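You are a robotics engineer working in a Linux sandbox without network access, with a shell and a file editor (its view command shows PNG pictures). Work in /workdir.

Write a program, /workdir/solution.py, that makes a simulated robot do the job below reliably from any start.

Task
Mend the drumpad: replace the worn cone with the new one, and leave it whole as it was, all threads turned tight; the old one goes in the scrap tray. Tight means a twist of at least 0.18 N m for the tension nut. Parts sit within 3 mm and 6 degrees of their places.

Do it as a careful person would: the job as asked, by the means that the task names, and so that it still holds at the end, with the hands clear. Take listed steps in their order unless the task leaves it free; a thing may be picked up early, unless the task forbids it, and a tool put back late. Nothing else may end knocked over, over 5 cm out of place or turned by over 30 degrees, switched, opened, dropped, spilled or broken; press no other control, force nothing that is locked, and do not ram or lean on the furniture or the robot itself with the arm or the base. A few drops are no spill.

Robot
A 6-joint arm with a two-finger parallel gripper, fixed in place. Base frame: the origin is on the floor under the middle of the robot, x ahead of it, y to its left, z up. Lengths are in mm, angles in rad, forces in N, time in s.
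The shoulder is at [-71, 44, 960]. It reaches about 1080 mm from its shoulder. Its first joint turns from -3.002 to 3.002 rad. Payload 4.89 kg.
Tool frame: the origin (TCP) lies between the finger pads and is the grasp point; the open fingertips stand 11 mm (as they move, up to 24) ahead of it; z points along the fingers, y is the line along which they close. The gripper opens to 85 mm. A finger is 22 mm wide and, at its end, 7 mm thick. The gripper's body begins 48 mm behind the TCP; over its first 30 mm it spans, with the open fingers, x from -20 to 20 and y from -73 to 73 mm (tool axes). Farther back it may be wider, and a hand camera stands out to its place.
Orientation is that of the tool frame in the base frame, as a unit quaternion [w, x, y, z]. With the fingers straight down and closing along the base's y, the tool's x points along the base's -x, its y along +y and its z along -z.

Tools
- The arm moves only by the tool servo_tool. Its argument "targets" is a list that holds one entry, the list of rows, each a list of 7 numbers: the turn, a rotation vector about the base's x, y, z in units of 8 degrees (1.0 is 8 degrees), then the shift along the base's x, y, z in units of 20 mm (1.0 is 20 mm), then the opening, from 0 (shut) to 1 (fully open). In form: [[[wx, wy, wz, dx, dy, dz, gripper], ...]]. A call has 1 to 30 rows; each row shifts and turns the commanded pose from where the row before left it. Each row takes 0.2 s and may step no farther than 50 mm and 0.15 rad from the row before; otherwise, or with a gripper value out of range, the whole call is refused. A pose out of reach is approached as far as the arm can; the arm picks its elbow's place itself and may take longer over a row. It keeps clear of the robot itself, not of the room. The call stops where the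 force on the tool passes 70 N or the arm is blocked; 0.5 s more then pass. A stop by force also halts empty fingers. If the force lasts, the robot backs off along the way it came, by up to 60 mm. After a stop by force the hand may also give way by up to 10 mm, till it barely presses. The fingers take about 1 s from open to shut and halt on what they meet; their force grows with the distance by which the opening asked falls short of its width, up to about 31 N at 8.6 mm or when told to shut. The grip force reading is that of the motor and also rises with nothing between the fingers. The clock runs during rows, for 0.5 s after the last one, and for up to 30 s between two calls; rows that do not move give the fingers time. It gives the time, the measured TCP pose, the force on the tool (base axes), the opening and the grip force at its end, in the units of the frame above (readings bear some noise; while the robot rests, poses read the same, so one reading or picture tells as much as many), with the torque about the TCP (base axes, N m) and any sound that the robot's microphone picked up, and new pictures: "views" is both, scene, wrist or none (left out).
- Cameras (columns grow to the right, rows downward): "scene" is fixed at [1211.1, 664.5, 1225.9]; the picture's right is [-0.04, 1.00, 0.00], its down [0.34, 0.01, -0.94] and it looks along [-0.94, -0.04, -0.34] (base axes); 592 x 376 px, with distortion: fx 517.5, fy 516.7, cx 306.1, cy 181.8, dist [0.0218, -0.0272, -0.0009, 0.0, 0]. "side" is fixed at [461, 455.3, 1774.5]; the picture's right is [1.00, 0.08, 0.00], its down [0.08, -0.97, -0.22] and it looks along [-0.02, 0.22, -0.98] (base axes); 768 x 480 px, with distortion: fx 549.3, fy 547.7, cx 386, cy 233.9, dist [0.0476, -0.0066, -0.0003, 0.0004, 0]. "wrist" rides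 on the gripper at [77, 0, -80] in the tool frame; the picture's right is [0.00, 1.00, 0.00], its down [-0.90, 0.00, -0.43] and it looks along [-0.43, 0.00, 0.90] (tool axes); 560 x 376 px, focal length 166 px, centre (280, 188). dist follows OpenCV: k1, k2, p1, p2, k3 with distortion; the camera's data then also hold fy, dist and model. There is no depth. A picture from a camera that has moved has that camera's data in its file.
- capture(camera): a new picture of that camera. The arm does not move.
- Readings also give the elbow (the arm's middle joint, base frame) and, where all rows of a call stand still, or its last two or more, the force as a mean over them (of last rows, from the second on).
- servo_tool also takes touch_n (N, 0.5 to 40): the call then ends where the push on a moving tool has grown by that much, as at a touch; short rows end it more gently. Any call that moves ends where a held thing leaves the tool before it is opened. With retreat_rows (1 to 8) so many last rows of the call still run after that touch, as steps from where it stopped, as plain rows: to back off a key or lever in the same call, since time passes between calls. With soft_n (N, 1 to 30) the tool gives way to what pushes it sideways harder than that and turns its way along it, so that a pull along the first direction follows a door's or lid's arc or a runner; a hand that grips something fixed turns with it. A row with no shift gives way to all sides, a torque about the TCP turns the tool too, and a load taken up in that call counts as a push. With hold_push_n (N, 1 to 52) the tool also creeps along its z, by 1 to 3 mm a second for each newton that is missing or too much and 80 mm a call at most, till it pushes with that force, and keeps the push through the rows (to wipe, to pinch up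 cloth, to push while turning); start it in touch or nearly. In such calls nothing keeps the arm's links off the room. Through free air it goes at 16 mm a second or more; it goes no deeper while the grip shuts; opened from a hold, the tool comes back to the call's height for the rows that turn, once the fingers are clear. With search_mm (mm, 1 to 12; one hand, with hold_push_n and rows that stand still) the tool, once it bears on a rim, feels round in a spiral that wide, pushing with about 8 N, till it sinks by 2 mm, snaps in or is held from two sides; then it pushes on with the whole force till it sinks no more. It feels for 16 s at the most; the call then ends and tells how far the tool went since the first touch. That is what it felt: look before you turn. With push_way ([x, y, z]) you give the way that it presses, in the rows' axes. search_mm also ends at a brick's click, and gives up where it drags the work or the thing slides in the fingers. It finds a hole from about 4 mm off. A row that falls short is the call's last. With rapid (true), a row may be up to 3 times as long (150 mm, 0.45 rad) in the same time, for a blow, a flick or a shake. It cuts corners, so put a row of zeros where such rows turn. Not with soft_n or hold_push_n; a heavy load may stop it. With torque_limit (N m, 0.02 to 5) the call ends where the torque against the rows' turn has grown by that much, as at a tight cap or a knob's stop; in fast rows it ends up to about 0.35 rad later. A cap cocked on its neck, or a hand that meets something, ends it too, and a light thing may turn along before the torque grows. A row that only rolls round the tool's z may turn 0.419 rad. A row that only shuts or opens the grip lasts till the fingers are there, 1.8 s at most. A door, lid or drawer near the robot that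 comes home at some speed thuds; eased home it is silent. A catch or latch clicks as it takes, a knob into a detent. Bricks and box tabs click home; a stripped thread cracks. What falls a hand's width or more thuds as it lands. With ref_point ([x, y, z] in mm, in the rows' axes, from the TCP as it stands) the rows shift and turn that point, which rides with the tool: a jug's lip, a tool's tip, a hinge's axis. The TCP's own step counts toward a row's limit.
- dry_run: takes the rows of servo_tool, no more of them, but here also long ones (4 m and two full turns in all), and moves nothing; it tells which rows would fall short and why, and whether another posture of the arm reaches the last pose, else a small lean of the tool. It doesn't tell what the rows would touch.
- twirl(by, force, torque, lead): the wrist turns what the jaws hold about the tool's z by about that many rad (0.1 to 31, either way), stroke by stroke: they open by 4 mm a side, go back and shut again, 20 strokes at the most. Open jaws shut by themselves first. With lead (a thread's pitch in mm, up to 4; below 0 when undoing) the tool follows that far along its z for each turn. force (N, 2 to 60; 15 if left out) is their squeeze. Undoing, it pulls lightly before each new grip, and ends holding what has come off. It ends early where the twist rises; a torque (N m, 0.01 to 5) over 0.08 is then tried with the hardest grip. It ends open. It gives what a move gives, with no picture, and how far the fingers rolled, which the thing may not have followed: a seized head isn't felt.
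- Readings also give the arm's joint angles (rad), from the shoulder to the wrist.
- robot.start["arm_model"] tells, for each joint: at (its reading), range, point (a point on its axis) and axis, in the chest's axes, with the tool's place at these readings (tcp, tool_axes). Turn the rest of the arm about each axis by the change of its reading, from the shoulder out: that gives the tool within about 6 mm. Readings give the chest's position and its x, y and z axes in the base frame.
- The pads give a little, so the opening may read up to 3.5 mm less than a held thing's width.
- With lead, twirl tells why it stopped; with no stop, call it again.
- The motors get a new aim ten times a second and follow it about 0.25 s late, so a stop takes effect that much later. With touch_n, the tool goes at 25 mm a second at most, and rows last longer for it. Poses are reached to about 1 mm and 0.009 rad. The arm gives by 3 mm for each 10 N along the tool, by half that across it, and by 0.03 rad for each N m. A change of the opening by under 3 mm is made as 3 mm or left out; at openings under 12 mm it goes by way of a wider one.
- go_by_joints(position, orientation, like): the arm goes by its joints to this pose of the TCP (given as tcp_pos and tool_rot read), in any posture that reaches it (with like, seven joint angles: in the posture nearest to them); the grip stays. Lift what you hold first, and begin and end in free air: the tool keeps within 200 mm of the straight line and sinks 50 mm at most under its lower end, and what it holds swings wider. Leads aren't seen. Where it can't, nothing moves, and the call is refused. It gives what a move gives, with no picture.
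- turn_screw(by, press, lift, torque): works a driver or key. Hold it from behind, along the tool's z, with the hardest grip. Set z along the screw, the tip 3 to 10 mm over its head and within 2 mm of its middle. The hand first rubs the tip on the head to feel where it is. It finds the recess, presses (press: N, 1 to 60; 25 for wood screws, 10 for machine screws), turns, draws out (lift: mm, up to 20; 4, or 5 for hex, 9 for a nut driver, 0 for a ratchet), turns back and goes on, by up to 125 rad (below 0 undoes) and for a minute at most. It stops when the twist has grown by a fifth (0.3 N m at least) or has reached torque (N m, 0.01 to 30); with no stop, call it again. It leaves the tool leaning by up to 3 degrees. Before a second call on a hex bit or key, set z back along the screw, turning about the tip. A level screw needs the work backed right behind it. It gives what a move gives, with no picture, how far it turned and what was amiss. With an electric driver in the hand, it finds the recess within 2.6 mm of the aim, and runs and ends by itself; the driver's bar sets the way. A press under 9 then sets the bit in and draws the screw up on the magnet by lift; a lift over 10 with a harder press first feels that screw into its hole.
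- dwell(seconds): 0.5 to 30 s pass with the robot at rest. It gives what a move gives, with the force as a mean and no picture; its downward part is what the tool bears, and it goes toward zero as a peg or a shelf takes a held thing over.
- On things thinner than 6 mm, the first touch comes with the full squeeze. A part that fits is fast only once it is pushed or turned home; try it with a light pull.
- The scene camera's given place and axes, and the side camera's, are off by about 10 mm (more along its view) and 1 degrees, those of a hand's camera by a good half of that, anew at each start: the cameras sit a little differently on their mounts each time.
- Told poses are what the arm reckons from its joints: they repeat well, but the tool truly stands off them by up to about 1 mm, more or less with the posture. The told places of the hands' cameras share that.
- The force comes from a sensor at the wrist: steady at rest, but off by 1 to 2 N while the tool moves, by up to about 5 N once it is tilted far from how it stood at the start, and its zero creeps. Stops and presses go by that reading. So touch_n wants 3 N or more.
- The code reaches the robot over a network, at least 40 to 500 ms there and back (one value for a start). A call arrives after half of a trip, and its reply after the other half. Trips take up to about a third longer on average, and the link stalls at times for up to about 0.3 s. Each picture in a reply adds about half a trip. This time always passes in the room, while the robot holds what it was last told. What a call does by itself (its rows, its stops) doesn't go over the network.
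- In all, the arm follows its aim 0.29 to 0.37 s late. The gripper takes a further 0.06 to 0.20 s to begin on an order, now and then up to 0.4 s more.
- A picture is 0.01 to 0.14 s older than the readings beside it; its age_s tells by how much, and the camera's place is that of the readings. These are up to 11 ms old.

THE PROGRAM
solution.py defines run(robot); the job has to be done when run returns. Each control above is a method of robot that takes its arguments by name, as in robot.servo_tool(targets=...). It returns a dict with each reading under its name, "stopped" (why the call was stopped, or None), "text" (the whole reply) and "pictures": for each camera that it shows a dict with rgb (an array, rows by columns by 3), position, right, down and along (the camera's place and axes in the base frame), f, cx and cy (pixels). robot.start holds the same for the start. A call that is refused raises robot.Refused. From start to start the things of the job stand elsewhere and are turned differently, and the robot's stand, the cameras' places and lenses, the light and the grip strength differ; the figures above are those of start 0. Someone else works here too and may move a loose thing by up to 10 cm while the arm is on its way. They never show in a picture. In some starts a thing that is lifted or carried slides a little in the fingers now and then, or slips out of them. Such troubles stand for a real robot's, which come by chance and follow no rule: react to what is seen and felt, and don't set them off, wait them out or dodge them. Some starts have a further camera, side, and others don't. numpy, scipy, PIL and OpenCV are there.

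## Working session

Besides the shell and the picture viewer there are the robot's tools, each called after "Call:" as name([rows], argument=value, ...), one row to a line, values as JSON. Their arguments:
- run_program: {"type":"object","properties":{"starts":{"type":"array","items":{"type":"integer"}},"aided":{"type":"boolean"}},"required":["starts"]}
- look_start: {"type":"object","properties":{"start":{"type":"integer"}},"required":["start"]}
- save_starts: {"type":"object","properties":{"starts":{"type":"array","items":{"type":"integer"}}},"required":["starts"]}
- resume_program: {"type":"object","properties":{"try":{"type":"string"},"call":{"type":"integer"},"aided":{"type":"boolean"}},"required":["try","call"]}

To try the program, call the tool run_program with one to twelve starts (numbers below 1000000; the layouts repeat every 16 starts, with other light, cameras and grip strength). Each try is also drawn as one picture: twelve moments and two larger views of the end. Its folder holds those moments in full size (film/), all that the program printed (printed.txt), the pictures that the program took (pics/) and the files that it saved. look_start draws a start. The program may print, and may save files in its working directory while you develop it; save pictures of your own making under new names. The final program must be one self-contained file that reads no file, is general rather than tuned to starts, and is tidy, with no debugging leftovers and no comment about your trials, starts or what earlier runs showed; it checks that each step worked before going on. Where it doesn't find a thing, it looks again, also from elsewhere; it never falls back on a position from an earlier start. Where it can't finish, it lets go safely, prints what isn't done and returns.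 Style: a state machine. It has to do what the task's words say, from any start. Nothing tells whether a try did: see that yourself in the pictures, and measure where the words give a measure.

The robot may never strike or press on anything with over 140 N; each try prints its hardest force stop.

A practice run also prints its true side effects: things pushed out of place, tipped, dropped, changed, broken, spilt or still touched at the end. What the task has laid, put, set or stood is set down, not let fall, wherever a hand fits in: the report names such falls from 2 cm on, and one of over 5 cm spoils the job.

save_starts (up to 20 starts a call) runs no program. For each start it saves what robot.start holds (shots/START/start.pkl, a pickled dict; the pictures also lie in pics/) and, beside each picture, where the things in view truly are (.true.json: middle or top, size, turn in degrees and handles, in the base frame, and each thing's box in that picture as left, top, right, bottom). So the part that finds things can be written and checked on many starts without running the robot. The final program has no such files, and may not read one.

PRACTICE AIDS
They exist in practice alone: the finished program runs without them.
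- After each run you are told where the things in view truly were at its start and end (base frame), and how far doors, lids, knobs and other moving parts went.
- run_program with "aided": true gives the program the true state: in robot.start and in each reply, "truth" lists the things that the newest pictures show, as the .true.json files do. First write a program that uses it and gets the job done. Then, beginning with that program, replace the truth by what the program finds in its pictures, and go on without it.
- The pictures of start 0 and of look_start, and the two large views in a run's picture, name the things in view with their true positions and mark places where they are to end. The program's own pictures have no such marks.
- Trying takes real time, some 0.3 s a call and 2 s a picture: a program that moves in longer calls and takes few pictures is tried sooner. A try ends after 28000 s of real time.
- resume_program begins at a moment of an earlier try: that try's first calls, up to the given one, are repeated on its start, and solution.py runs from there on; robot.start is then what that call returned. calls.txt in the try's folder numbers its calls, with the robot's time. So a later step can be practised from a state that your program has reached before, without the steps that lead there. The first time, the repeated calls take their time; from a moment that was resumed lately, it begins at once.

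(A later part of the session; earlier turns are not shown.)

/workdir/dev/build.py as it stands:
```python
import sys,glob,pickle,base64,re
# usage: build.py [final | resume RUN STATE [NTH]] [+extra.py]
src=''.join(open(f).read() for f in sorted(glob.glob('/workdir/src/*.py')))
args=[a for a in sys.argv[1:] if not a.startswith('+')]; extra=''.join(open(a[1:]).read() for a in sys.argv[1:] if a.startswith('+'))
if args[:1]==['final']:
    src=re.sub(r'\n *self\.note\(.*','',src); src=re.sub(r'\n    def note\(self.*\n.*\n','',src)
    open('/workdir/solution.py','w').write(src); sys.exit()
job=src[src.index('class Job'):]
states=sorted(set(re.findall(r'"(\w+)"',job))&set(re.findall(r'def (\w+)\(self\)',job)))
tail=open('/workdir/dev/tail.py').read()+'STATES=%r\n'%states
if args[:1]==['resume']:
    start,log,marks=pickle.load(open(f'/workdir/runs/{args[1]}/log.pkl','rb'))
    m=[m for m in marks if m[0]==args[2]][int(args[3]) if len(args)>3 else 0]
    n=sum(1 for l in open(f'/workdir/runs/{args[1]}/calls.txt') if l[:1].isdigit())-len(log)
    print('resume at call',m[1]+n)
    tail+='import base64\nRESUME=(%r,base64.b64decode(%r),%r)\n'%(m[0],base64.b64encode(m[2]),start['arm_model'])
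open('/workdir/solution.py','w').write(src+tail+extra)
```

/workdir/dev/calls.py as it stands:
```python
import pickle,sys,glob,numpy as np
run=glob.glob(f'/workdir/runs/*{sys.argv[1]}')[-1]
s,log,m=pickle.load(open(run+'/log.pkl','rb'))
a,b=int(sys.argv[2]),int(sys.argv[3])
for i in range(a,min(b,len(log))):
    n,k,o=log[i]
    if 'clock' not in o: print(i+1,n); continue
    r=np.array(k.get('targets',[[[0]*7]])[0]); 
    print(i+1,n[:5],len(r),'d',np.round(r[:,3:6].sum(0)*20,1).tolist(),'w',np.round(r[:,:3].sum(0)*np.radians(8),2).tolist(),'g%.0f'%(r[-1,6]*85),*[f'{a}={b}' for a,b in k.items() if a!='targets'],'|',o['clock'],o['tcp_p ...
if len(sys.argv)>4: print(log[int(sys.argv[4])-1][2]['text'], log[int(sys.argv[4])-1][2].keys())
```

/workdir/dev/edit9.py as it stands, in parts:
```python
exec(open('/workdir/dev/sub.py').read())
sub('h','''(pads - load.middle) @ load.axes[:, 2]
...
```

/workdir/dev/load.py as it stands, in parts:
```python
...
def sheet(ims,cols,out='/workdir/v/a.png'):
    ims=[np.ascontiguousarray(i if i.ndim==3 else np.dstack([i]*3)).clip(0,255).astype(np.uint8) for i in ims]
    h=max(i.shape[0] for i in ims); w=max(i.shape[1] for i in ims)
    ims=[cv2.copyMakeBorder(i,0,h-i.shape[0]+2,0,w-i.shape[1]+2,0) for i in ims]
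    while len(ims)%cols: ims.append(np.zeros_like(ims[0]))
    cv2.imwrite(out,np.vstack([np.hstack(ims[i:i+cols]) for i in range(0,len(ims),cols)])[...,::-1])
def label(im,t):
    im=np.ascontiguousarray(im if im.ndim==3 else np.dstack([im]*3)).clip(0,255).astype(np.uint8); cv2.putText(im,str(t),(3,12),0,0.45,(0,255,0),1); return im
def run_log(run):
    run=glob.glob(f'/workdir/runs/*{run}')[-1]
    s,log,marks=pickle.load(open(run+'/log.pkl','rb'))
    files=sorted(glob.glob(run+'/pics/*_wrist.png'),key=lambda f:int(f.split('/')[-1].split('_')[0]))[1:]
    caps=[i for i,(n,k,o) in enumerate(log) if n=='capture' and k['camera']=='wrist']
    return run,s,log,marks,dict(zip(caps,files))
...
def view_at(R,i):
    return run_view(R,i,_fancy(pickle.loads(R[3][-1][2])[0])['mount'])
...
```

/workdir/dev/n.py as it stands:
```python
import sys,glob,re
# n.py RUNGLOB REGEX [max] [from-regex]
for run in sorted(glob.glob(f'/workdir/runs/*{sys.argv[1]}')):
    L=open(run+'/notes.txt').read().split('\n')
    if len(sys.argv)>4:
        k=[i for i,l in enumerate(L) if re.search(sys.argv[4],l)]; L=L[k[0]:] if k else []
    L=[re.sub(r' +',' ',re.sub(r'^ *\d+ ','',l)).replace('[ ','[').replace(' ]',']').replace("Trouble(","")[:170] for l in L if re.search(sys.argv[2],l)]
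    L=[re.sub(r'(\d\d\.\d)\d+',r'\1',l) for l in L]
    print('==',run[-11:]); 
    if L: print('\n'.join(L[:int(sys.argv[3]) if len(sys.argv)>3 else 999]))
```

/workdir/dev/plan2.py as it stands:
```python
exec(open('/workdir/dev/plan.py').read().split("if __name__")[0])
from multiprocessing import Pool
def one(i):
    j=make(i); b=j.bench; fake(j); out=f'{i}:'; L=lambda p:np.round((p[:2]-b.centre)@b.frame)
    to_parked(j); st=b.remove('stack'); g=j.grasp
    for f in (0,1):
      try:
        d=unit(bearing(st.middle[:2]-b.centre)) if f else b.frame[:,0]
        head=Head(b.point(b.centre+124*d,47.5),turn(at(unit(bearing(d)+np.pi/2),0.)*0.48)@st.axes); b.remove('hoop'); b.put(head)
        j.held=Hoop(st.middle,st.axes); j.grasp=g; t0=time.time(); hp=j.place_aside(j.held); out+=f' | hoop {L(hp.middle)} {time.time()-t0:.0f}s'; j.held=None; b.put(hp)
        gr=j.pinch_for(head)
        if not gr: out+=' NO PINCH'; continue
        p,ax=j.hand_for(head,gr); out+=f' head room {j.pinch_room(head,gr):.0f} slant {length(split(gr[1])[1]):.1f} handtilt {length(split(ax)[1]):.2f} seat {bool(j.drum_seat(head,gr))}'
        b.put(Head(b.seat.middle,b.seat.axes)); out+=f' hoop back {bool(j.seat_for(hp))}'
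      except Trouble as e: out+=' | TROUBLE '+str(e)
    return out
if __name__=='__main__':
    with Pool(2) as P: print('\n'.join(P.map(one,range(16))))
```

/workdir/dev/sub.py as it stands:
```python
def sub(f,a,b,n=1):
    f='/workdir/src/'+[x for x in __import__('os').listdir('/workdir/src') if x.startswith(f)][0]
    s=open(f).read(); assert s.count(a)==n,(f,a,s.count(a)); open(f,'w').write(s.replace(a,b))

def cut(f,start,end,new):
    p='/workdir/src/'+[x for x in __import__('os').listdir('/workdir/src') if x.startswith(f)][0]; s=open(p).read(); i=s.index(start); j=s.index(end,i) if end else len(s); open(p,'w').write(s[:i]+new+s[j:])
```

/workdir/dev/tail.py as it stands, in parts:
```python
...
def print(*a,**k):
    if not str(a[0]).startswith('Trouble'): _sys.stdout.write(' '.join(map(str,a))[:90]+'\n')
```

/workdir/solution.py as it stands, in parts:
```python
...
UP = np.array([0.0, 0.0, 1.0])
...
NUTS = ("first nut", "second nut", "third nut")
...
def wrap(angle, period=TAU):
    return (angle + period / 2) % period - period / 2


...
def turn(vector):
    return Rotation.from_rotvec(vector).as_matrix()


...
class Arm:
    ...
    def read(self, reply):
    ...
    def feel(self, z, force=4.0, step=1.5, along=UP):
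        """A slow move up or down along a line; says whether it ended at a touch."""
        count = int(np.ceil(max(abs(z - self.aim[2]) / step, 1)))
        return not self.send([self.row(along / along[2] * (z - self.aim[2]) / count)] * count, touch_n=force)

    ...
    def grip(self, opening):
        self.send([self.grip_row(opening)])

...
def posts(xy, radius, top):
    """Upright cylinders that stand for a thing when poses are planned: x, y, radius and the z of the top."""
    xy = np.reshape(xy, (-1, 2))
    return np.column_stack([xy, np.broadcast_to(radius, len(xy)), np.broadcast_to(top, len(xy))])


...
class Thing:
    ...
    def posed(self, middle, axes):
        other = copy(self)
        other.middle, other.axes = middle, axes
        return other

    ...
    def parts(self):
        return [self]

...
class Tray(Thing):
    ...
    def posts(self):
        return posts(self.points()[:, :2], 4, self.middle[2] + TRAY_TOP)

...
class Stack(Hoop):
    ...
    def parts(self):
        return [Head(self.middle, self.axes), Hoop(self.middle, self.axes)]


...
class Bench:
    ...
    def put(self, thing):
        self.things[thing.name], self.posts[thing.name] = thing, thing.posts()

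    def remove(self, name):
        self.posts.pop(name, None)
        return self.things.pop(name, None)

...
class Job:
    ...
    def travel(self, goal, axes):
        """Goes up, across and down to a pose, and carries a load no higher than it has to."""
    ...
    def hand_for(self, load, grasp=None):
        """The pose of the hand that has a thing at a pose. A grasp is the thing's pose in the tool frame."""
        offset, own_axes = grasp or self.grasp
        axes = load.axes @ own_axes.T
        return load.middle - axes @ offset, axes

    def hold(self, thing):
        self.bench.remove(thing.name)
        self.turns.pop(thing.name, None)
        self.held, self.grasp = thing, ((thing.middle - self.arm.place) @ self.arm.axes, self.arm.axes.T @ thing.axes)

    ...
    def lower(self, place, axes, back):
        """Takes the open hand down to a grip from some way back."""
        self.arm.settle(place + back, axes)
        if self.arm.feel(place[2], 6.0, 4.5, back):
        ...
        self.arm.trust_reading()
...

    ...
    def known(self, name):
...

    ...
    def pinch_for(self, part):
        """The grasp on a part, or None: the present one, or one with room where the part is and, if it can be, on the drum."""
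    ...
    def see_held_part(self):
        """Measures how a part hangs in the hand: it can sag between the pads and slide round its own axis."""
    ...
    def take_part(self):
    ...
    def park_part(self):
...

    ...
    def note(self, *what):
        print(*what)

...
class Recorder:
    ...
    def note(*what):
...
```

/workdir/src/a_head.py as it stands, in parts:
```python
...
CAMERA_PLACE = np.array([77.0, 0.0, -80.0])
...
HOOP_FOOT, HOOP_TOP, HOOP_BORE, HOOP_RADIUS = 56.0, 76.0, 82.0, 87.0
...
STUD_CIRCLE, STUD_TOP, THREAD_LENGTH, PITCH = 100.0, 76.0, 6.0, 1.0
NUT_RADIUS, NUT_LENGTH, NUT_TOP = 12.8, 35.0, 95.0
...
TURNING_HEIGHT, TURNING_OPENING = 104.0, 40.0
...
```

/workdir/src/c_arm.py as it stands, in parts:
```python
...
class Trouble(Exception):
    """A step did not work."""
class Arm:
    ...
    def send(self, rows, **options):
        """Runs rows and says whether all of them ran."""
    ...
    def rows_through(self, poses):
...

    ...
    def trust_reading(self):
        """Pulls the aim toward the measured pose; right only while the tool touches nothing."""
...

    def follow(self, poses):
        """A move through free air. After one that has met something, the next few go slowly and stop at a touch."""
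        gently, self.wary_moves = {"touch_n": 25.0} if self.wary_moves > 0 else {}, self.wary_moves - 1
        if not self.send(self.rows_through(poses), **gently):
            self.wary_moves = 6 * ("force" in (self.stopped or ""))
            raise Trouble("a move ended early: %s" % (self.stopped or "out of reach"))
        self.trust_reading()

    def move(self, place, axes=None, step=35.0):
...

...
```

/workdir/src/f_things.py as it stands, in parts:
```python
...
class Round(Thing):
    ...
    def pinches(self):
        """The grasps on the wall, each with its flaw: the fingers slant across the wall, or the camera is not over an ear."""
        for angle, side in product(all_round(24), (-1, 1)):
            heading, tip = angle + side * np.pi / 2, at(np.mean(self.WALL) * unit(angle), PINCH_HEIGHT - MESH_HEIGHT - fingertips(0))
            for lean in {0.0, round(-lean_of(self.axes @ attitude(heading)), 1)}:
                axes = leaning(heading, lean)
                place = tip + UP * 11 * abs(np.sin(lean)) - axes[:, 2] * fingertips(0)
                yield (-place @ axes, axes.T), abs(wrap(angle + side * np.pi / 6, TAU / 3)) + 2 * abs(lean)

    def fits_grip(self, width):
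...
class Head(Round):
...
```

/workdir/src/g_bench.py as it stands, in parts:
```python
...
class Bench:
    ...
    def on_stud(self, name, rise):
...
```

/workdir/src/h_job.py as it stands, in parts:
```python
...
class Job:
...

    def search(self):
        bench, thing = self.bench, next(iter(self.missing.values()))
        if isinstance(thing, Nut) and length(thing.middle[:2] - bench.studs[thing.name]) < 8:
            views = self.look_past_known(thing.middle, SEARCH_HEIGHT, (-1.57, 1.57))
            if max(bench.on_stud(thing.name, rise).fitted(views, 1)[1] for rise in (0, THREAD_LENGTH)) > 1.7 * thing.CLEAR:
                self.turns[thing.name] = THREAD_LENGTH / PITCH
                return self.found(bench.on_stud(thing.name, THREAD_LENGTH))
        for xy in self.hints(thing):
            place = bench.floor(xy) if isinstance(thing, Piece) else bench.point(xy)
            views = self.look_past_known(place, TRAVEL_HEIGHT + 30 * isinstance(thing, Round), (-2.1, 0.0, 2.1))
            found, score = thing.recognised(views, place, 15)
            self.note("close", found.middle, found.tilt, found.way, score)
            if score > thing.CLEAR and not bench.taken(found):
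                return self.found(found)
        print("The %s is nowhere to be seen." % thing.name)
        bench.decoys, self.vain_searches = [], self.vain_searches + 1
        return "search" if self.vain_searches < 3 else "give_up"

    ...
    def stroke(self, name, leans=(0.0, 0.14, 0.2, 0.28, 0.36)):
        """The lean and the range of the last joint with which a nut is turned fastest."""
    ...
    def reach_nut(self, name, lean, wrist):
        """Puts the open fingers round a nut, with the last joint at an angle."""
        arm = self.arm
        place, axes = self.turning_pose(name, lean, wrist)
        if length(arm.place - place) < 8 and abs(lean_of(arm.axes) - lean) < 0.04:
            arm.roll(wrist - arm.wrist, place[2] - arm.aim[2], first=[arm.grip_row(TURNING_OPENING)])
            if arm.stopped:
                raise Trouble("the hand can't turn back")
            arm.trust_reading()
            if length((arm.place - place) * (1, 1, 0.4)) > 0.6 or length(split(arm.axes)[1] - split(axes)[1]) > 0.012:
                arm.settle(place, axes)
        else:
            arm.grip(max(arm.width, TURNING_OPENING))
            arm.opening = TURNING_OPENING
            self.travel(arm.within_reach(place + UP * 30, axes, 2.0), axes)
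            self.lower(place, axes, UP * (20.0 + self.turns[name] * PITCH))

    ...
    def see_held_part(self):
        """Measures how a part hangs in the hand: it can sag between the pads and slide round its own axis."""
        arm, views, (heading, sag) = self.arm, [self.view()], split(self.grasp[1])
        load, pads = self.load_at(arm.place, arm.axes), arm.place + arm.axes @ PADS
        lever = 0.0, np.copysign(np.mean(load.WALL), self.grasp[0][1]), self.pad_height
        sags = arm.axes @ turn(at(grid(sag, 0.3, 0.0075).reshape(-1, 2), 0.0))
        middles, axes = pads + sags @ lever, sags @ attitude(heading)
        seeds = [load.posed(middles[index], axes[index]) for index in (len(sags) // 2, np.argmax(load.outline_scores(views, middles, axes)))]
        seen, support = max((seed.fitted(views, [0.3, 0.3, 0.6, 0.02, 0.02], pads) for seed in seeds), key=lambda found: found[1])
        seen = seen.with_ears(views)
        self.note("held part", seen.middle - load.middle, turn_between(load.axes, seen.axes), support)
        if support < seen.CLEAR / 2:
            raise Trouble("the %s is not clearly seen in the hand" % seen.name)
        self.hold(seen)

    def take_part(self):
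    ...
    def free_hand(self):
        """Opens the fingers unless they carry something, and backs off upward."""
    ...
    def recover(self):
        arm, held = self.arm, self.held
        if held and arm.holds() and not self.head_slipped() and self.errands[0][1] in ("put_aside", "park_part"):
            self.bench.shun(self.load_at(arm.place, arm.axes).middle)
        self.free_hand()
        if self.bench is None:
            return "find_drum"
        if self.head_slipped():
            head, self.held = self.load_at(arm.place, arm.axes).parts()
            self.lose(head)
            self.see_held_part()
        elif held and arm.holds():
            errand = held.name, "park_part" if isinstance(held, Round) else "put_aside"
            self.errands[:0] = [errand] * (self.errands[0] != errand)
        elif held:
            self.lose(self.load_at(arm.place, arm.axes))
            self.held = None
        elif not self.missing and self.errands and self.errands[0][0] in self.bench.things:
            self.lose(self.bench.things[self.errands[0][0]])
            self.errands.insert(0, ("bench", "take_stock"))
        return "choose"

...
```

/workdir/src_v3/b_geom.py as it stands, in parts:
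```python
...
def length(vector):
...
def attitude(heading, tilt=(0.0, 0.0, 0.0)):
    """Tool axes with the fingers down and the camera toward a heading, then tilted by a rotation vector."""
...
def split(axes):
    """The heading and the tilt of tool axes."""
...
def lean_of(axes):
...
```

```bash
cd /workdir; cat > dev/x_cycle.py <<'E'

def HOOK(job):
    rng=np.random.default_rng(int(abs(job.arm.place.sum())*100)+7); arm=job.arm
    A,B=[("stack","t_drop"),("stack","fit_part")],[("stack","t_split"),("stack","fit_part")]
    job.errands=[(n,"put_aside") for n in NUTS]+[("stack","park_part"),("stack","fit_part")]+(B+A+B if rng.random()<0.6 else A+B+B)
    def truth(name):
        for n,k,o in job.robot.log[::-1]:
            t=[t for t in o.get('truth',[]) if name in t['name'] and 'centre' in t] if n=='capture' else []
            if t: return t[0]
    f0=job.found
    def found(t):
        if isinstance(t,Round): u=truth(t.name); job.note('   TRUTH',t.name,np.array(u['centre']),u['tilt'],u['yaw'],(t.middle[:2]-job.bench.centre)@job.bench.frame)
        return f0(t)
    job.found=found
    def t_drop():
        s=job.bench.seat; load=job.stack_aside; f=rng.uniform(0.15,0.85)
        goal=job.held.posed(s.middle+(load.middle-s.middle)*(f,f,0)+UP*42,turn(UP*(job.held.way+wrap(load.way-s.way)*f)))
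        job.travel(*job.hand_for(goal)); job.note('DROP',job.held.name,f); arm.grip(30.); del job.errands[0]
        return "recover"
    def t_split():
        st=job.known("stack"); p,ax=job.hand_for(st,job.pinch_for(st)); p=p+UP*9; arm.opening=30.
        job.travel(p+UP*20,ax); job.lower(p,ax,UP*15); arm.grip(0.); job.note('SPLIT',arm.width)
        job.bench.remove("stack"); head,hoop=st.parts(); job.bench.put(head); job.hold(hoop); job.pad_height=15.6
        arm.feel(p[2]+42,14.,3.); job.see_held_part()
        keep=job.bench.posts['x']=posts((job.stack_aside.middle[:2]+job.bench.centre)/2,85,job.bench.table+30)
        try: job.park_part()
        finally: del job.bench.posts['x']
        job.errands[0]=("head","t_drop")
        return job.take_part() if not job.missing else "choose"
    job.t_drop,job.t_split=t_drop,t_split
    c0=job.choose
    def choose():
        if not job.errands and not job.missing: return "withdraw"
        if job.errands[0][1]=="t_drop" and not job.held and not job.missing and job.known("stack"): return "take_part"
        if job.errands[0][1]=="t_split" and not job.held and not job.missing and job.known("stack"): return "t_split"
        return c0()
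    job.choose=choose
E
python dev/build.py +dev/x_cycle.py && python -c "import ast;ast.parse(open('solution.py').read())"; python dev/plan.py | sed 's/\[[^]]*\] \[[^]]*\]^[0-9]* //g' | grep -e head -e TROU | cut -c1-40 | paste - - - -
```

```text
    head [198. -99.] 0^130 worn[14 -0.00	    head [ 160. -140.] 0^130 worn[14 -0.	    head [191.  21.] 60^130 worn[14 -0.0	    head [ 184. -127.] 0^130 worn[14 -0.
    head [212. -42.] 30^130 worn[14 -0.0	    head [191.  21.] 60^130 worn[14 -0.0	    head [191.  21.] 60^130 worn[14 -0.0	    head [ 184. -127.] 0^130 worn[14 -0.
    head [191.  21.] -45^130 worn[14 -0.	    head [198. -99.] 0^130 worn[14 -0.00	    head [ 177. -134.] 15^130 worn[14 -0	    head [191.  21.] 60^130 worn[14 -0.0
    head [ 184. -127.] 0^130 worn[14 -0.	    head [198.   0.] 45^130 worn[14 -0.0	    head [ 200. -140.] 0^130 worn[14 -0.	    head [200.   0.] 45^130 worn[14 -0.0
```

Call:
run_program(starts=[132,133,134,135,136,137,138,139,140,141,142,143], aided=true)

```text
start 132: the program ran to its end; ended at 1012 s after 427 calls; force stops 0; side effects: none; picture: runs/021_start132/film.png
truly, at the start (base frame, mm): new cone middle [94.0, 673.0, 758.0], turned 68.0 degrees; mesh head middle [330.0, 752.0, 800.0], turned 45.0 degrees; drum hoop middle [322.0, 760.0, 806.0], turned 45.0 degrees; tension nut middle [259.0, 823.0, 817.0], turned 45.0 degrees; tension nut middle [304.0, 656.0, 817.0], turned 45.0 degrees; tension nut middle [426.0, 778.0, 817.0], turned 45.0 degrees; scrap tray top [231.0, 645.0, 744.0], turned 12.0 degrees
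truly, at the end (base frame, mm): new cone middle [94.0, 673.0, 758.0], turned 68.0 degrees; mesh head middle [330.0, 752.0, 800.0], turned 45.0 degrees; drum hoop middle [322.0, 760.0, 806.0], turned 45.0 degrees; tension nut middle [189.0, 742.0, 757.0], turned 148.0 degrees; tension nut middle [349.0, 603.0, 757.0], turned 78.0 degrees; tension nut middle [426.0, 778.0, 823.0], turned 173.0 degrees; scrap tray top [231.0, 645.0, 744.0], turned 12.0 degrees; scrap tray middle [231.0, 645.0, 755.0], turned 12.0 degrees; leaflet middle [118.0, 922.0, 873.0], turned 44.0 degrees
The third nut is nowhere to be seen.
The third nut is nowhere to be seen.
The third nut is nowhere to be seen.
Not done: third nut: put aside; stack: park part; stack: fit part; stack: t split; stack:

start 133: the program ran to its end; ended at 913 s after 434 calls; force stops 0; side effects: none; picture: runs/021_start133/film.png
truly, at the start (base frame, mm): new cone middle [105.0, 609.0, 758.0], turned 37.0 degrees; mesh head middle [294.0, 717.0, 800.0], turned 45.0 degrees; drum hoop middle [286.0, 725.0, 806.0], turned 45.0 degrees; tension nut middle [223.0, 788.0, 817.0], turned 45.0 degrees; tension nut middle [268.0, 620.0, 817.0], turned 45.0 degrees; tension nut middle [391.0, 743.0, 817.0], turned 45.0 degrees; scrap tray top [225.0, 548.0, 744.0], turned 139.0 degrees
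truly, at the end (base frame, mm): new cone middle [105.0, 609.0, 758.0], turned 37.0 degrees; mesh head middle [295.0, 717.0, 800.0], turned 48.0 degrees; drum hoop middle [287.0, 725.0, 806.0], turned 45.0 degrees; tension nut middle [144.0, 707.0, 757.0], turned 147.0 degrees; tension nut middle [175.0, 647.0, 757.0], turned -178.0 degrees; tension nut middle [445.0, 707.0, 757.0], turned 135.0 degrees; scrap tray top [225.0, 548.0, 744.0], turned 139.0 degrees; scrap tray middle [225.0, 548.0, 755.0], turned 139.0 degrees; leaflet middle [96.0, 892.0, 873.0], turned 49.0 degrees
The drumpad is mended.

start 134: the program ran to its end; ended at 847 s after 404 calls; force stops 0; side effects: none; picture: runs/021_start134/film.png
truly, at the start (base frame, mm): new cone middle [113.0, 553.0, 758.0], turned 103.0 degrees; mesh head middle [294.0, 717.0, 800.0], turned 45.0 degrees; drum hoop middle [286.0, 725.0, 806.0], turned 45.0 degrees; tension nut middle [223.0, 788.0, 817.0], turned 45.0 degrees; tension nut middle [268.0, 620.0, 817.0], turned 45.0 degrees; tension nut middle [391.0, 743.0, 817.0], turned 45.0 degrees; scrap tray top [263.0, 534.0, 744.0], turned -53.0 degrees; scrap tray middle [263.0, 534.0, 755.0], turned -53.0 degrees
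truly, at the end (base frame, mm): new cone middle [113.0, 553.0, 758.0], turned 103.0 degrees; mesh head middle [386.0, 812.0, 786.0], turned 84.0 degrees; drum hoop middle [545.0, 856.0, 750.0], turned 46.0 degrees; tension nut middle [153.0, 697.0, 757.0], turned 149.0 degrees; tension nut middle [194.0, 617.0, 757.0], turned 173.0 degrees; tension nut middle [444.0, 707.0, 757.0], turned 137.0 degrees; worn cone middle [294.0, 717.0, 779.0], turned 45.0 degrees; scrap tray top [263.0, 534.0, 744.0], turned -53.0 degrees; scrap tray middle [263.0, 534.0, 755.0], turned -53.0 degrees; leaflet middle [112.0, 882.0, 873.0], turned 42.0 degrees
Not done: head: park part; head: fit part; stack: fit part

start 135: the program ran to its end; ended at 1045 s after 457 calls; force stops 0; side effects: none; picture: runs/021_start135/film.png
truly, at the start (base frame, mm): new cone middle [242.0, 654.0, 758.0], turned 168.0 degrees; mesh head middle [365.0, 788.0, 800.0], turned 45.0 degrees; drum hoop middle [357.0, 796.0, 806.0], turned 45.0 degrees; tension nut middle [294.0, 858.0, 817.0], turned 45.0 degrees; tension nut middle [339.0, 691.0, 817.0], turned 45.0 degrees; tension nut middle [461.0, 814.0, 817.0], turned 45.0 degrees; scrap tray top [372.0, 638.0, 744.0], turned -51.0 degrees
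truly, at the end (base frame, mm): new cone middle [242.0, 654.0, 758.0], turned 168.0 degrees; mesh head middle [365.0, 788.0, 800.0], turned 18.0 degrees; drum hoop middle [357.0, 795.0, 806.0], turned 45.0 degrees; tension nut middle [235.0, 728.0, 757.0], turned 174.0 degrees; tension nut middle [274.0, 588.0, 757.0], turned 169.0 degrees; tension nut middle [485.0, 679.0, 757.0], turned 136.0 degrees; scrap tray top [372.0, 638.0, 744.0], turned -51.0 degrees; scrap tray middle [372.0, 638.0, 755.0], turned -51.0 degrees; leaflet middle [183.0, 932.0, 873.0], turned 46.0 degrees
The drumpad is mended.

start 136: the program ran to its end; ended at 1212 s after 523 calls; force stops 0; side effects: none; picture: runs/021_start136/film.png
truly, at the start (base frame, mm): new cone middle [296.0, 629.0, 758.0], turned 159.0 degrees; mesh head middle [436.0, 646.0, 800.0], turned 45.0 degrees; drum hoop middle [428.0, 654.0, 806.0], turned 45.0 degrees; tension nut middle [365.0, 717.0, 817.0], turned 45.0 degrees; tension nut middle [410.0, 550.0, 817.0], turned 45.0 degrees; tension nut middle [532.0, 672.0, 817.0], turned 45.0 degrees; scrap tray top [404.0, 473.0, 744.0], turned -104.0 degrees; scrap tray middle [404.0, 473.0, 755.0], turned -104.0 degrees; leaflet middle [221.0, 794.0, 873.0], turned 44.0 degrees
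truly, at the end (base frame, mm): new cone middle [296.0, 629.0, 758.0], turned 159.0 degrees; mesh head middle [435.0, 646.0, 800.0], turned -14.0 degrees; drum hoop middle [427.0, 654.0, 806.0], turned 45.0 degrees; tension nut middle [316.0, 556.0, 757.0], turned 172.0 degrees; tension nut middle [296.0, 487.0, 757.0], turned 172.0 degrees; tension nut middle [585.0, 636.0, 757.0], turned 145.0 degrees; scrap tray top [404.0, 473.0, 744.0], turned -104.0 degrees; scrap tray middle [404.0, 473.0, 755.0], turned -104.0 degrees; leaflet middle [221.0, 794.0, 873.0], turned 44.0 degrees
The hoop sticks and is taken anew.
The drumpad is mended.

start 137: the program ran to its end; ended at 1072 s after 481 calls; force stops 1, the hardest at 108 N; side effects: none; picture: runs/021_start137/film.png
truly, at the start (base frame, mm): new cone middle [245.0, 582.0, 758.0], turned -89.0 degrees; mesh head middle [435.0, 717.0, 800.0], turned 45.0 degrees; drum hoop middle [427.0, 725.0, 806.0], turned 45.0 degrees; tension nut middle [365.0, 788.0, 817.0], turned 45.0 degrees; tension nut middle [410.0, 620.0, 817.0], turned 45.0 degrees; tension nut middle [532.0, 743.0, 817.0], turned 45.0 degrees; scrap tray top [374.0, 482.0, 744.0], turned 40.0 degrees; scrap tray middle [374.0, 482.0, 755.0], turned 40.0 degrees; leaflet middle [199.0, 861.0, 873.0], turned 40.0 degrees
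truly, at the end (base frame, mm): new cone middle [245.0, 582.0, 758.0], turned -89.0 degrees; mesh head middle [435.0, 717.0, 800.0], turned 32.0 degrees; drum hoop middle [427.0, 724.0, 806.0], turned 45.0 degrees; tension nut middle [295.0, 727.0, 757.0], turned 146.0 degrees; tension nut middle [445.0, 568.0, 757.0], turned 76.0 degrees; tension nut middle [345.0, 597.0, 757.0], turned 171.0 degrees; scrap tray top [374.0, 482.0, 744.0], turned 40.0 degrees; scrap tray middle [374.0, 482.0, 755.0], turned 40.0 degrees; leaflet middle [199.0, 861.0, 873.0], turned 40.0 degrees
The drumpad is mended.

start 138: the program ran to its end; ended at 1249 s after 502 calls; force stops 0; side effects: none; picture: runs/021_start138/film.png
truly, at the start (base frame, mm): new cone middle [483.0, 805.0, 758.0], turned 89.0 degrees; mesh head middle [330.0, 823.0, 800.0], turned 45.0 degrees; drum hoop middle [322.0, 831.0, 806.0], turned 45.0 degrees; tension nut middle [259.0, 894.0, 817.0], turned 45.0 degrees; tension nut middle [304.0, 726.0, 817.0], turned 45.0 degrees; tension nut middle [426.0, 849.0, 817.0], turned 45.0 degrees; scrap tray top [266.0, 615.0, 744.0], turned 26.0 degrees
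truly, at the end (base frame, mm): new cone middle [420.0, 683.0, 758.0], turned 51.0 degrees; mesh head middle [329.0, 823.0, 800.0], turned 11.0 degrees; drum hoop middle [322.0, 831.0, 806.0], turned 45.0 degrees; tension nut middle [201.0, 754.0, 757.0], turned -27.0 degrees; tension nut middle [360.0, 674.0, 757.0], turned 77.0 degrees; tension nut middle [463.0, 706.0, 751.0], turned 148.0 degrees; scrap tray top [266.0, 615.0, 744.0], turned 26.0 degrees; scrap tray middle [266.0, 615.0, 755.0], turned 26.0 degrees; leaflet middle [185.0, 1013.0, 873.0], turned 44.0 degrees
The drumpad is mended.

start 139: the program ran to its end; ended at 757 s after 322 calls; force stops 0; side effects: none; picture: runs/021_start139/film.png
truly, at the start (base frame, mm): new cone middle [183.0, 721.0, 758.0], turned -37.0 degrees; mesh head middle [294.0, 717.0, 800.0], turned 45.0 degrees; drum hoop middle [286.0, 725.0, 806.0], turned 45.0 degrees; tension nut middle [223.0, 788.0, 817.0], turned 45.0 degrees; tension nut middle [268.0, 620.0, 817.0], turned 45.0 degrees; tension nut middle [391.0, 743.0, 817.0], turned 45.0 degrees; scrap tray top [182.0, 571.0, 744.0], turned -146.0 degrees; scrap tray middle [182.0, 571.0, 755.0], turned -146.0 degrees; leaflet middle [58.0, 836.0, 873.0], turned 46.0 degrees
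truly, at the end (base frame, mm): new cone middle [183.0, 721.0, 758.0], turned -37.0 degrees; mesh head middle [355.0, 804.0, 790.0], turned 84.0 degrees; drum hoop middle [536.0, 864.0, 750.0], turned 45.0 degrees; tension nut middle [134.0, 667.0, 757.0], turned 170.0 degrees; tension nut middle [314.0, 566.0, 757.0], turned 74.0 degrees; tension nut middle [444.0, 707.0, 757.0], turned 135.0 degrees; worn cone middle [294.0, 717.0, 779.0], turned 45.0 degrees; scrap tray top [182.0, 571.0, 744.0], turned -146.0 degrees; scrap tray middle [182.0, 571.0, 755.0], turned -146.0 degrees; leaflet middle [58.0, 836.0, 873.0], turned 46.0 degrees
truly, parts that move: second window handle turns from 0 (shut) to 90 (open) degrees: 0 at the start, 0 to 0 on the way, 0 at the end
Not done: head: park part; head: fit part; stack: fit part; stack: t split; stack: fit par

start 140: the program ran to its end; ended at 918 s after 439 calls; force stops 0; side effects: none; picture: runs/021_start140/film.png
truly, at the start (base frame, mm): new cone middle [175.0, 701.0, 758.0], turned 121.0 degrees; mesh head middle [365.0, 788.0, 800.0], turned 45.0 degrees; drum hoop middle [357.0, 796.0, 806.0], turned 45.0 degrees; tension nut middle [294.0, 858.0, 817.0], turned 45.0 degrees; tension nut middle [339.0, 691.0, 817.0], turned 45.0 degrees; tension nut middle [461.0, 814.0, 817.0], turned 45.0 degrees; scrap tray top [296.0, 611.0, 744.0], turned -36.0 degrees; scrap tray middle [296.0, 611.0, 755.0], turned -36.0 degrees
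truly, at the end (base frame, mm): new cone middle [175.0, 701.0, 758.0], turned 121.0 degrees; mesh head middle [366.0, 788.0, 800.0], turned 30.0 degrees; drum hoop middle [357.0, 796.0, 806.0], turned 45.0 degrees; tension nut middle [225.0, 807.0, 757.0], turned 135.0 degrees; tension nut middle [245.0, 717.0, 757.0], turned -176.0 degrees; tension nut middle [425.0, 637.0, 757.0], turned 98.0 degrees; scrap tray top [297.0, 609.0, 744.0], turned -36.0 degrees; scrap tray middle [297.0, 609.0, 755.0], turned -36.0 degrees; leaflet middle [180.0, 986.0, 873.0], turned 42.0 degrees
The drumpad is mended.

start 141: the program ran to its end; ended at 901 s after 456 calls; force stops 0; side effects: none; picture: runs/021_start141/film.png
truly, at the start (base frame, mm): new cone middle [428.0, 538.0, 758.0], turned 43.0 degrees; mesh head middle [400.0, 682.0, 800.0], turned 45.0 degrees; drum hoop middle [392.0, 690.0, 806.0], turned 45.0 degrees; tension nut middle [330.0, 752.0, 817.0], turned 45.0 degrees; tension nut middle [374.0, 585.0, 817.0], turned 45.0 degrees; tension nut middle [497.0, 708.0, 817.0], turned 45.0 degrees; scrap tray top [267.0, 567.0, 744.0], turned 63.0 degrees
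truly, at the end (base frame, mm): new cone middle [428.0, 538.0, 758.0], turned 43.0 degrees; mesh head middle [463.0, 769.0, 790.0], turned 66.0 degrees; drum hoop middle [662.0, 780.0, 750.0], turned 45.0 degrees; tension nut middle [270.0, 672.0, 757.0], turned 153.0 degrees; tension nut middle [360.0, 511.0, 757.0], turned 173.0 degrees; tension nut middle [574.0, 589.0, 750.0], turned -105.0 degrees; worn cone middle [400.0, 682.0, 779.0], turned 45.0 degrees; scrap tray top [267.0, 567.0, 744.0], turned 63.0 degrees; scrap tray middle [267.0, 567.0, 755.0], turned 63.0 degrees; leaflet middle [185.0, 784.0, 873.0], turned 45.0 degrees
Not done: head: park part; head: fit part; stack: fit part

start 142: the program ran to its end; ended at 726 s after 342 calls; force stops 0; side effects: none; picture: runs/021_start142/film.png
truly, at the start (base frame, mm): new cone middle [320.0, -908.0, 758.0], turned 7.0 degrees; mesh head middle [349.0, -765.0, 800.0], turned -90.0 degrees; drum hoop middle [361.0, -765.0, 806.0], turned -90.0 degrees; tension nut middle [449.0, -765.0, 817.0], turned -90.0 degrees; tension nut middle [299.0, -678.0, 817.0], turned -90.0 degrees; tension nut middle [299.0, -851.0, 817.0], turned -90.0 degrees; scrap tray top [323.0, -595.0, 744.0], turned -104.0 degrees
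truly, at the end (base frame, mm): new cone middle [320.0, -908.0, 758.0], turned 7.0 degrees; mesh head middle [349.0, -766.0, 800.0], turned -92.0 degrees; drum hoop middle [360.0, -764.0, 806.0], turned -90.0 degrees; tension nut middle [430.0, -635.0, 757.0], turned 39.0 degrees; tension nut middle [231.0, -675.0, 757.0], turned -46.0 degrees; tension nut middle [190.0, -815.0, 757.0], turned 15.0 degrees; scrap tray top [323.0, -595.0, 744.0], turned -104.0 degrees; scrap tray middle [323.0, -595.0, 755.0], turned -104.0 degrees; leaflet middle [590.0, -710.0, 873.0], turned -86.0 degrees
The drumpad is mended.

start 143: the program ran to its end; ended at 1199 s after 581 calls; force stops 0; side effects: none; picture: runs/021_start143/film.png
truly, at the start (base frame, mm): new cone middle [700.0, 441.0, 758.0], turned -36.0 degrees; mesh head middle [765.0, 349.0, 800.0], turned 0.0 degrees; drum hoop middle [765.0, 360.0, 806.0], turned 0.0 degrees; tension nut middle [765.0, 449.0, 817.0], turned 0.0 degrees; tension nut middle [678.0, 299.0, 817.0], turned 0.0 degrees; tension nut middle [852.0, 299.0, 817.0], turned 0.0 degrees; scrap tray top [630.0, 249.0, 744.0], turned -66.0 degrees; scrap tray middle [630.0, 249.0, 755.0], turned -66.0 degrees
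truly, at the end (base frame, mm): new cone middle [700.0, 441.0, 758.0], turned -36.0 degrees; mesh head middle [765.0, 348.0, 800.0], turned 108.0 degrees; drum hoop middle [765.0, 361.0, 806.0], turned 0.0 degrees; tension nut middle [852.0, 474.0, 751.0], turned -21.0 degrees; tension nut middle [632.0, 353.0, 751.0], turned 112.0 degrees; tension nut middle [855.0, 229.0, 757.0], turned 91.0 degrees; scrap tray top [630.0, 249.0, 744.0], turned -66.0 degrees; scrap tray middle [630.0, 249.0, 755.0], turned -66.0 degrees; leaflet middle [686.0, 620.0, 873.0], turned 2.0 degrees
The drumpad is mended.
```

```bash
cd /workdir; python dev/n.py '021_*' '!!' 2 | grep -v == | cut -c1-140; python dev/n.py '021_start132' '.' 14 'undo_nut third' | cut -c1-120; python dev/n.py '021_start137' '.' 4 'limit' | cut -c1-120
```

```text
#108 !! put_aside 'a move ended early: stopped in row 5: the held thing left the tool; the commanded pose is now the measured one')
#366 !! take_part 'the head is not clearly seen in the hand')
#368 !! park_part 'the table has no room for the head')
#330 !! park_part 'the hoop left the fingers')
#401 !! fit_part 'the head left the fingers')
#234 !! take_part 'the hoop left the fingers')
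#445 !! take_part 'the head is not clearly seen in the hand')
#202 !! take_part 'the head left the fingers')
#420 !! fit_part 'the hoop is not clearly seen in the hand')
#283 !! take_part 'the head is not clearly seen in the hand')
#285 !! park_part 'the table has no room for the head')
#343 !! fit_part 'the stack does not go on')
#420 !! take_part 'the head is not clearly seen in the hand')
#169 !! park_part 'the table has no room for the hoop')
#287 !! park_part 'the table has no room for the hoop')
#221 !! fit_part 'the stack is not clearly seen in the hand')
#310 !! take_part 'the head left the fingers')
== 21_start132
#82 > undo_nut third nut
#82 stroke third nut 0.0 -2.85 2.85
#107 > put_aside third nut
#107 aside third nut [85.1 -127.1] 0.0 0.003
#108 !! put_aside 'a move ended early: stopped in row 5: the held thing left the tool; the commanded pose is now the mea
#108 > recover third nut
#111 > search third nut
#115 leads third nut [407.1 576.0 751.6 0.157] [213.9 613.5 755.6 0.153]
#121 close [388.1 587.0 751.6] 1.33 -0.262 0.154
#127 close [215.1 617.5 757.4] 1.571 -1.339 0.142
#155 close [386.1 588.0 751.6] 1.33 -0.322 0.154
#161 close [406.1 612.5 753.4] 1.571 -2.064 0.097
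#167 close [309.6 605.0 753.4] 1.571 -1.369 0.151
#171 leads third nut [133.6 657.0 758.1 0.228] [263.9 806.7 813. 0.161]
== 21_start137
#423 !! park_part 'a move ended early: stopped in row 4: the force on the tool passed its limit at 108 N (the readings a
#423 > recover hoop
#426 > search hoop
#430 leads hoop [439.4 720.4 806.5 1.046] [457.0 724.4 891.1 -1.]
```

```bash
cd /workdir; python dev/calls.py 021_start132 104 111 | cut -c1-175; python dev/n.py '021_start137' 'hoop|!!' 12 'not clearly' | head -3 | cut -c1-120;  python dev/n.py '021_start137' 'held|down|let go|> ' 99 'DROP' | awk -F'[# ]' '$2>=400 && $2<=423' | cut -c1-110; python dev/calls.py 021_start137 420 423 | cut -c1-150; cat > dev/q.py <<'E'
exec(open('/workdir/dev/load.py').read())
ims=[]
for run,c in (('021_start132',112),('021_start134',364),('021_start139',281),('021_start137',418)):
    R=run_log(run); i=[k for k in R[4] if k>=c][0]; ims.append(label(cv2.resize(view_at(R,i).rgb,None,fx=.85,fy=.85),run))
sheet(ims,2)
E
python dev/q.py
```

```text
105 servo 15 d [0.0, 0.0, 0.9] w [0.0, 0.0, 5.7] g0 torque_limit=1.0 | 304.8 [426.1, 777.8, 845.4] F [0.6, 0.3, -0.5] T 0.0 w 25.3 40.5 q6 -2.85  
106 servo 5 d [0.0, 0.0, 5.8] w [0.0, 0.0, 0.0] g0 touch_n=6.0 | 306.6 [426.0, 778.1, 851.9] F [-0.1, 0.5, -0.3] T 0.01 w 25.3 39.5 q6 -2.85  
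107 servo 5 d [0.0, 0.0, 10.0] w [0.0, 0.0, 0.0] g0 touch_n=12.0 | 308.5 [426.1, 778.1, 861.9] F [0.0, 0.1, -0.6] T -0.02 w 25.3 40.0 q6 -2.85  
108 servo 13 d [53.4, -55.6, -54.0] w [-0.0, 0.0, -0.63] g0 | 310.2 [440.4, 762.6, 881.5] F [-0.1, 0.7, 0.0] T 0.0 w 0.0 32.0 q6 -2.71 stopped in row 5: the held thing left th
109 servo 2 d [0.0, 0.0, 0.0] w [0.0, 0.0, 0.0] g0 | 311.5 [440.4, 762.7, 881.5] F [-0.4, 0.8, 0.2] T 0.0 w 0.0 32.2 q6 -2.71  
110 servo 1 d [0.0, 0.0, 0.0] w [0.0, 0.0, 0.0] g14 | 312.9 [440.4, 762.7, 881.6] F [-0.3, 0.7, 0.2] T -0.01 w 14.1 0.0 q6 -2.71  
111 servo 8 d [0.0, 0.0, 28.1] w [0.0, 0.0, 0.0] g14 touch_n=15.0 | 315.4 [440.4, 762.6, 909.7] F [-0.4, 0.2, -0.3] T 0.02 w 14.1 0.0 q6 -2.71  
== 21_start137
#420 !! fit_part 'the hoop is not clearly seen in the hand')
#420 > recover hoop
#406 held part [-0.263 -0.578 -6.137] [-0.063 0.033 0.035] 0.4
#408 held part [-0.2 -0.049 -0.199] [0.004 0.004 -0.003] 0.504
#408 > search hoop
#418 > fit_part hoop
#420 held part [-2.259 -1.519 -16.4] [-0.126 0.165 0.027] 0.356
#420 > recover hoop
#422 > park_part hoop
#423 > recover hoop
421 servo 2 d [0.0, 0.0, 0.0] w [0.0, 0.0, 0.0] g0 | 937.4 [375.8, 660.5, 866.7] F [8.5, 7.8, -2.4] T 0.44 w 6.5 37.1 q6 -1.39  
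422 servo 7 d [0.0, 0.0, 27.8] w [0.0, 0.0, 0.0] g0 touch_n=15.0 | 939.6 [373.0, 659.2, 895.6] F [0.5, 0.3, -0.3] T 0.04 w 4.3 33.7 q6 -1.38  
423 servo 11 d [224.6, 54.1, -95.8] w [-0.0, 0.0, 0.25] g0 | 942.2 [401.5, 663.6, 894.0] F [-4.8, -2.8, 2.2] T 0.03 w 4.0 34.3 q6 -1.49 stopped in row
```

View /workdir/v/a.png

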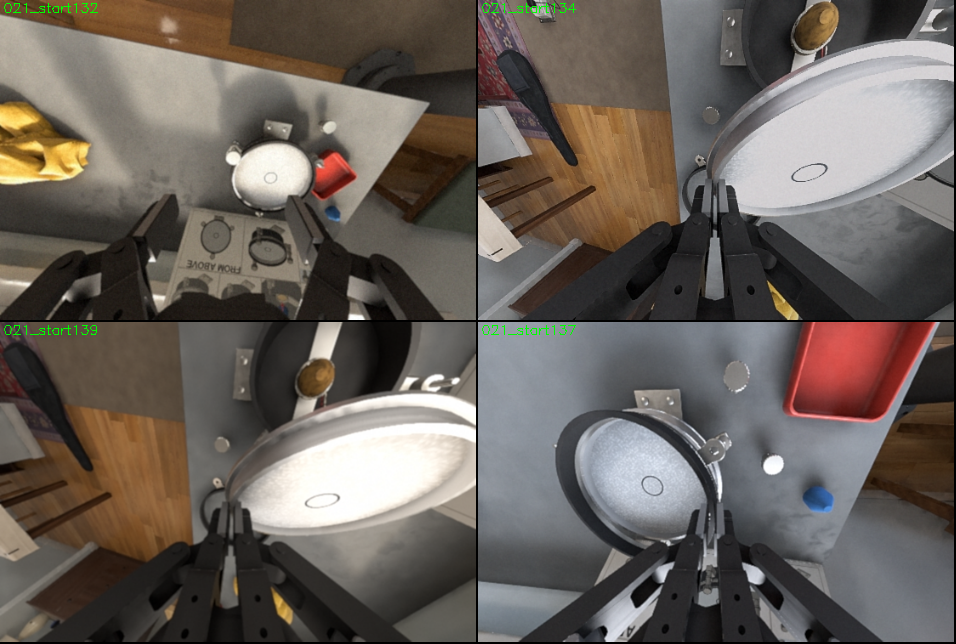

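```bash
cd /workdir; cat > dev/edit10.py <<'E'
exec(open('/workdir/dev/sub.py').read())
cut('h','''        if isinstance(thing, Nut) and length(thing.middle[:2] - bench.studs''','        for xy in self.hints','''        if isinstance(thing, Nut) and not self.held and not self.vain_searches and self.back_on_stud(thing):
            self.turns[thing.name] = THREAD_LENGTH / PITCH
            return self.found(bench.on_stud(thing.name, THREAD_LENGTH))
''')
sub('h','''    def search(self):''','''    def back_on_stud(self, nut):
        """Whether a nut that was lost near its stud sits on it, as the fingers feel."""
        if length(nut.middle[:2] - self.bench.studs[nut.name]) > 60 or nut.middle[2] < self.bench.table + HOOP_TOP:
            return False
        lean, low, high = self.stroke(nut.name)
        self.reach_nut(nut.name, lean, np.clip(self.arm.wrist, low, high))
        self.arm.grip(0.0)
        width = self.arm.width
        self.arm.grip(TURNING_OPENING)
        self.arm.move(self.arm.aim + UP * 16)
        return abs(width - 2 * NUT_RADIUS) < 3

    def search(self):''')
sub('h','UP * (20.0 + self.turns[name] * PITCH))','UP * (20.0 + self.turns.get(name, THREAD_LENGTH / PITCH) * PITCH))')
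sub('h','''        if support < seen.CLEAR / 2:
            raise Trouble("the %s is not clearly seen in the hand" % seen.name)
        self.hold(seen)
''','''        if support > 0.7 * seen.CLEAR:
            self.hold(seen)
        else:
            arm.wary_moves = 4
''')
cut('c','''        """A move through free air.''','        self.trust_reading()','''        """A move through free air. A wary one goes slowly and ends at a touch."""
        options, self.wary_moves = {"touch_n": 25.0} if self.wary_moves > 0 else {}, self.wary_moves - 1
        if not self.send(self.rows_through(poses), **options):
            raise Trouble("a move ended early: %s" % (self.stopped or "out of reach"))
''')
sub('h','''        self.free_hand()
        if self.bench is None:''','''        arm.wary_moves = 4 if held or arm.stopped else 0
        self.free_hand()
        if self.bench is None:''')
sub('h','''            self.errands[:0] = [errand] * (self.errands[0] != errand)
''','''            if self.errands[0] != errand:
                self.errands.insert(0, errand)
            elif isinstance(held, Round) and self.errands[1][0] in ("stack", "head", "hoop"):
                del self.errands[0]
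''')
sub('f','+ 2 * abs(lean)\n','+ abs(2 * lean + SIGN * 0.8 * abs(lean))\n')
E
python dev/edit10.py; cat > dev/q.py <<'E'
exec(open('/workdir/dev/load.py').read())
SIGN=0
h=Head(np.zeros(3),turn(np.array([0,0.48,0])))
for g,f in h.pinches():
    ax=h.axes@g[1].T
    if length(split(ax)[1])<0.05: 
        cam=h.middle-ax@g[0]+ax@CAMERA_PLACE; print('lean',lean_of(g[1].T),'camera over plane',(cam-h.middle)@h.axes[:,2], 'raw',-lean_of(h.axes@attitude(split(g[1].T)[0])))
E
python dev/q.py;  python dev/n.py '021_start141' 'held|down|let go|pinch' 99 'DROP' | awk -F'[# ]' '$2>=305 && $2<=343' | cut -c1-100; python dev/n.py '021_start143' 'held|down|let go|pinch|TRUTH' 99 'DROP' | awk -F'[# ]' '$2>=180 && $2<=221' | cut -c1-100
```

```text
lean -0.5 camera over plane 134.11924255282347 raw -0.48
lean 0.5 camera over plane 60.287709607776186 raw 0.48
lean 0.5 camera over plane 60.28770960777617 raw 0.48
lean -0.5 camera over plane 134.11924255282344 raw -0.48
#306 pinch 157.9 6.362 True 0.501
#314 held part [0.43 -0.858 1.245] [-0.012 -0.007 -0.019] 1.639
#316 held part [-0.066 -0.071 -0.453] [-0.002 -0. 0.008] 1.617
#318 held part [-0.621 0.181 -0.123] [0. 0.001 -0.002] 1.569
#322 down stack True [-0.138 -0.361 20.2] 9.6
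#324 held part [0.067 0.039 -0.163] [-0.002 0.001 0.001] 1.514
#329 down stack True [-0.139 -0.264 20.6] 9.6
#331 held part [0.295 -0.125 0.143] [-0.002 -0.002 -0.002] 1.618
#336 down stack True [0.027 0.2 20.1] 9.6
#338 held part [0.028 0.041 -0.322] [0. -0.002 0.001] 1.549
#343 down stack True [0.306 0.362 20.9] 9.6
== 21_start143
#183 TRUTH hoop [890. 368. 790.] 28 21.0 [126.8 7.744]
#183 pinch 169.6 27.1 True 0.487
#192 held part [-3.607 -1.83 -4.253] [-0.051 0.031 0.041] 0.531
#194 held part [0.378 -0.117 -1.866] [-0.017 0.015 0.009] 0.51
#196 held part [0.137 -0.29 0.282] [-0.009 -0.004 0.586] 0.599
#201 down stack True [-0.309 -0.709 3.474] 8.5
#203 held part [0.159 -0.394 -0.874] [-0.014 -0.002 0.301] 0.449
#210 down stack True [-0.022 -0.24 5.324] 8.5
#212 held part [0.008 -0.495 -1.855] [-0.024 0.011 -0.191] 0.513
#219 down stack True [-0.171 0.803 6.145] 8.5
#221 held part [0.073 -0.118 -0.015] [-0.005 0.005 0.057] 0.372
```

```bash
cd /workdir; python - <<'E'
exec(open('/workdir/dev/sub.py').read())
sub('f','+ abs(2 * lean + SIGN * 0.8 * abs(lean))\n','+ max(2.8 * lean, -1.2 * lean)\n')
sub('f','"""The grasps on the wall, each with its flaw: the fingers slant across the wall, or the camera is not over an ear."""','"""The grasps on the wall, each with its flaw: the camera is not over an ear, or the fingers slant, worst if that dips the camera."""')
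E
python dev/build.py && python -c "import ast;ast.parse(open('solution.py').read())"; python dev/plan2.py | grep -c -e TROUBLE -e 'NO PINCH'
```

```text
6
```

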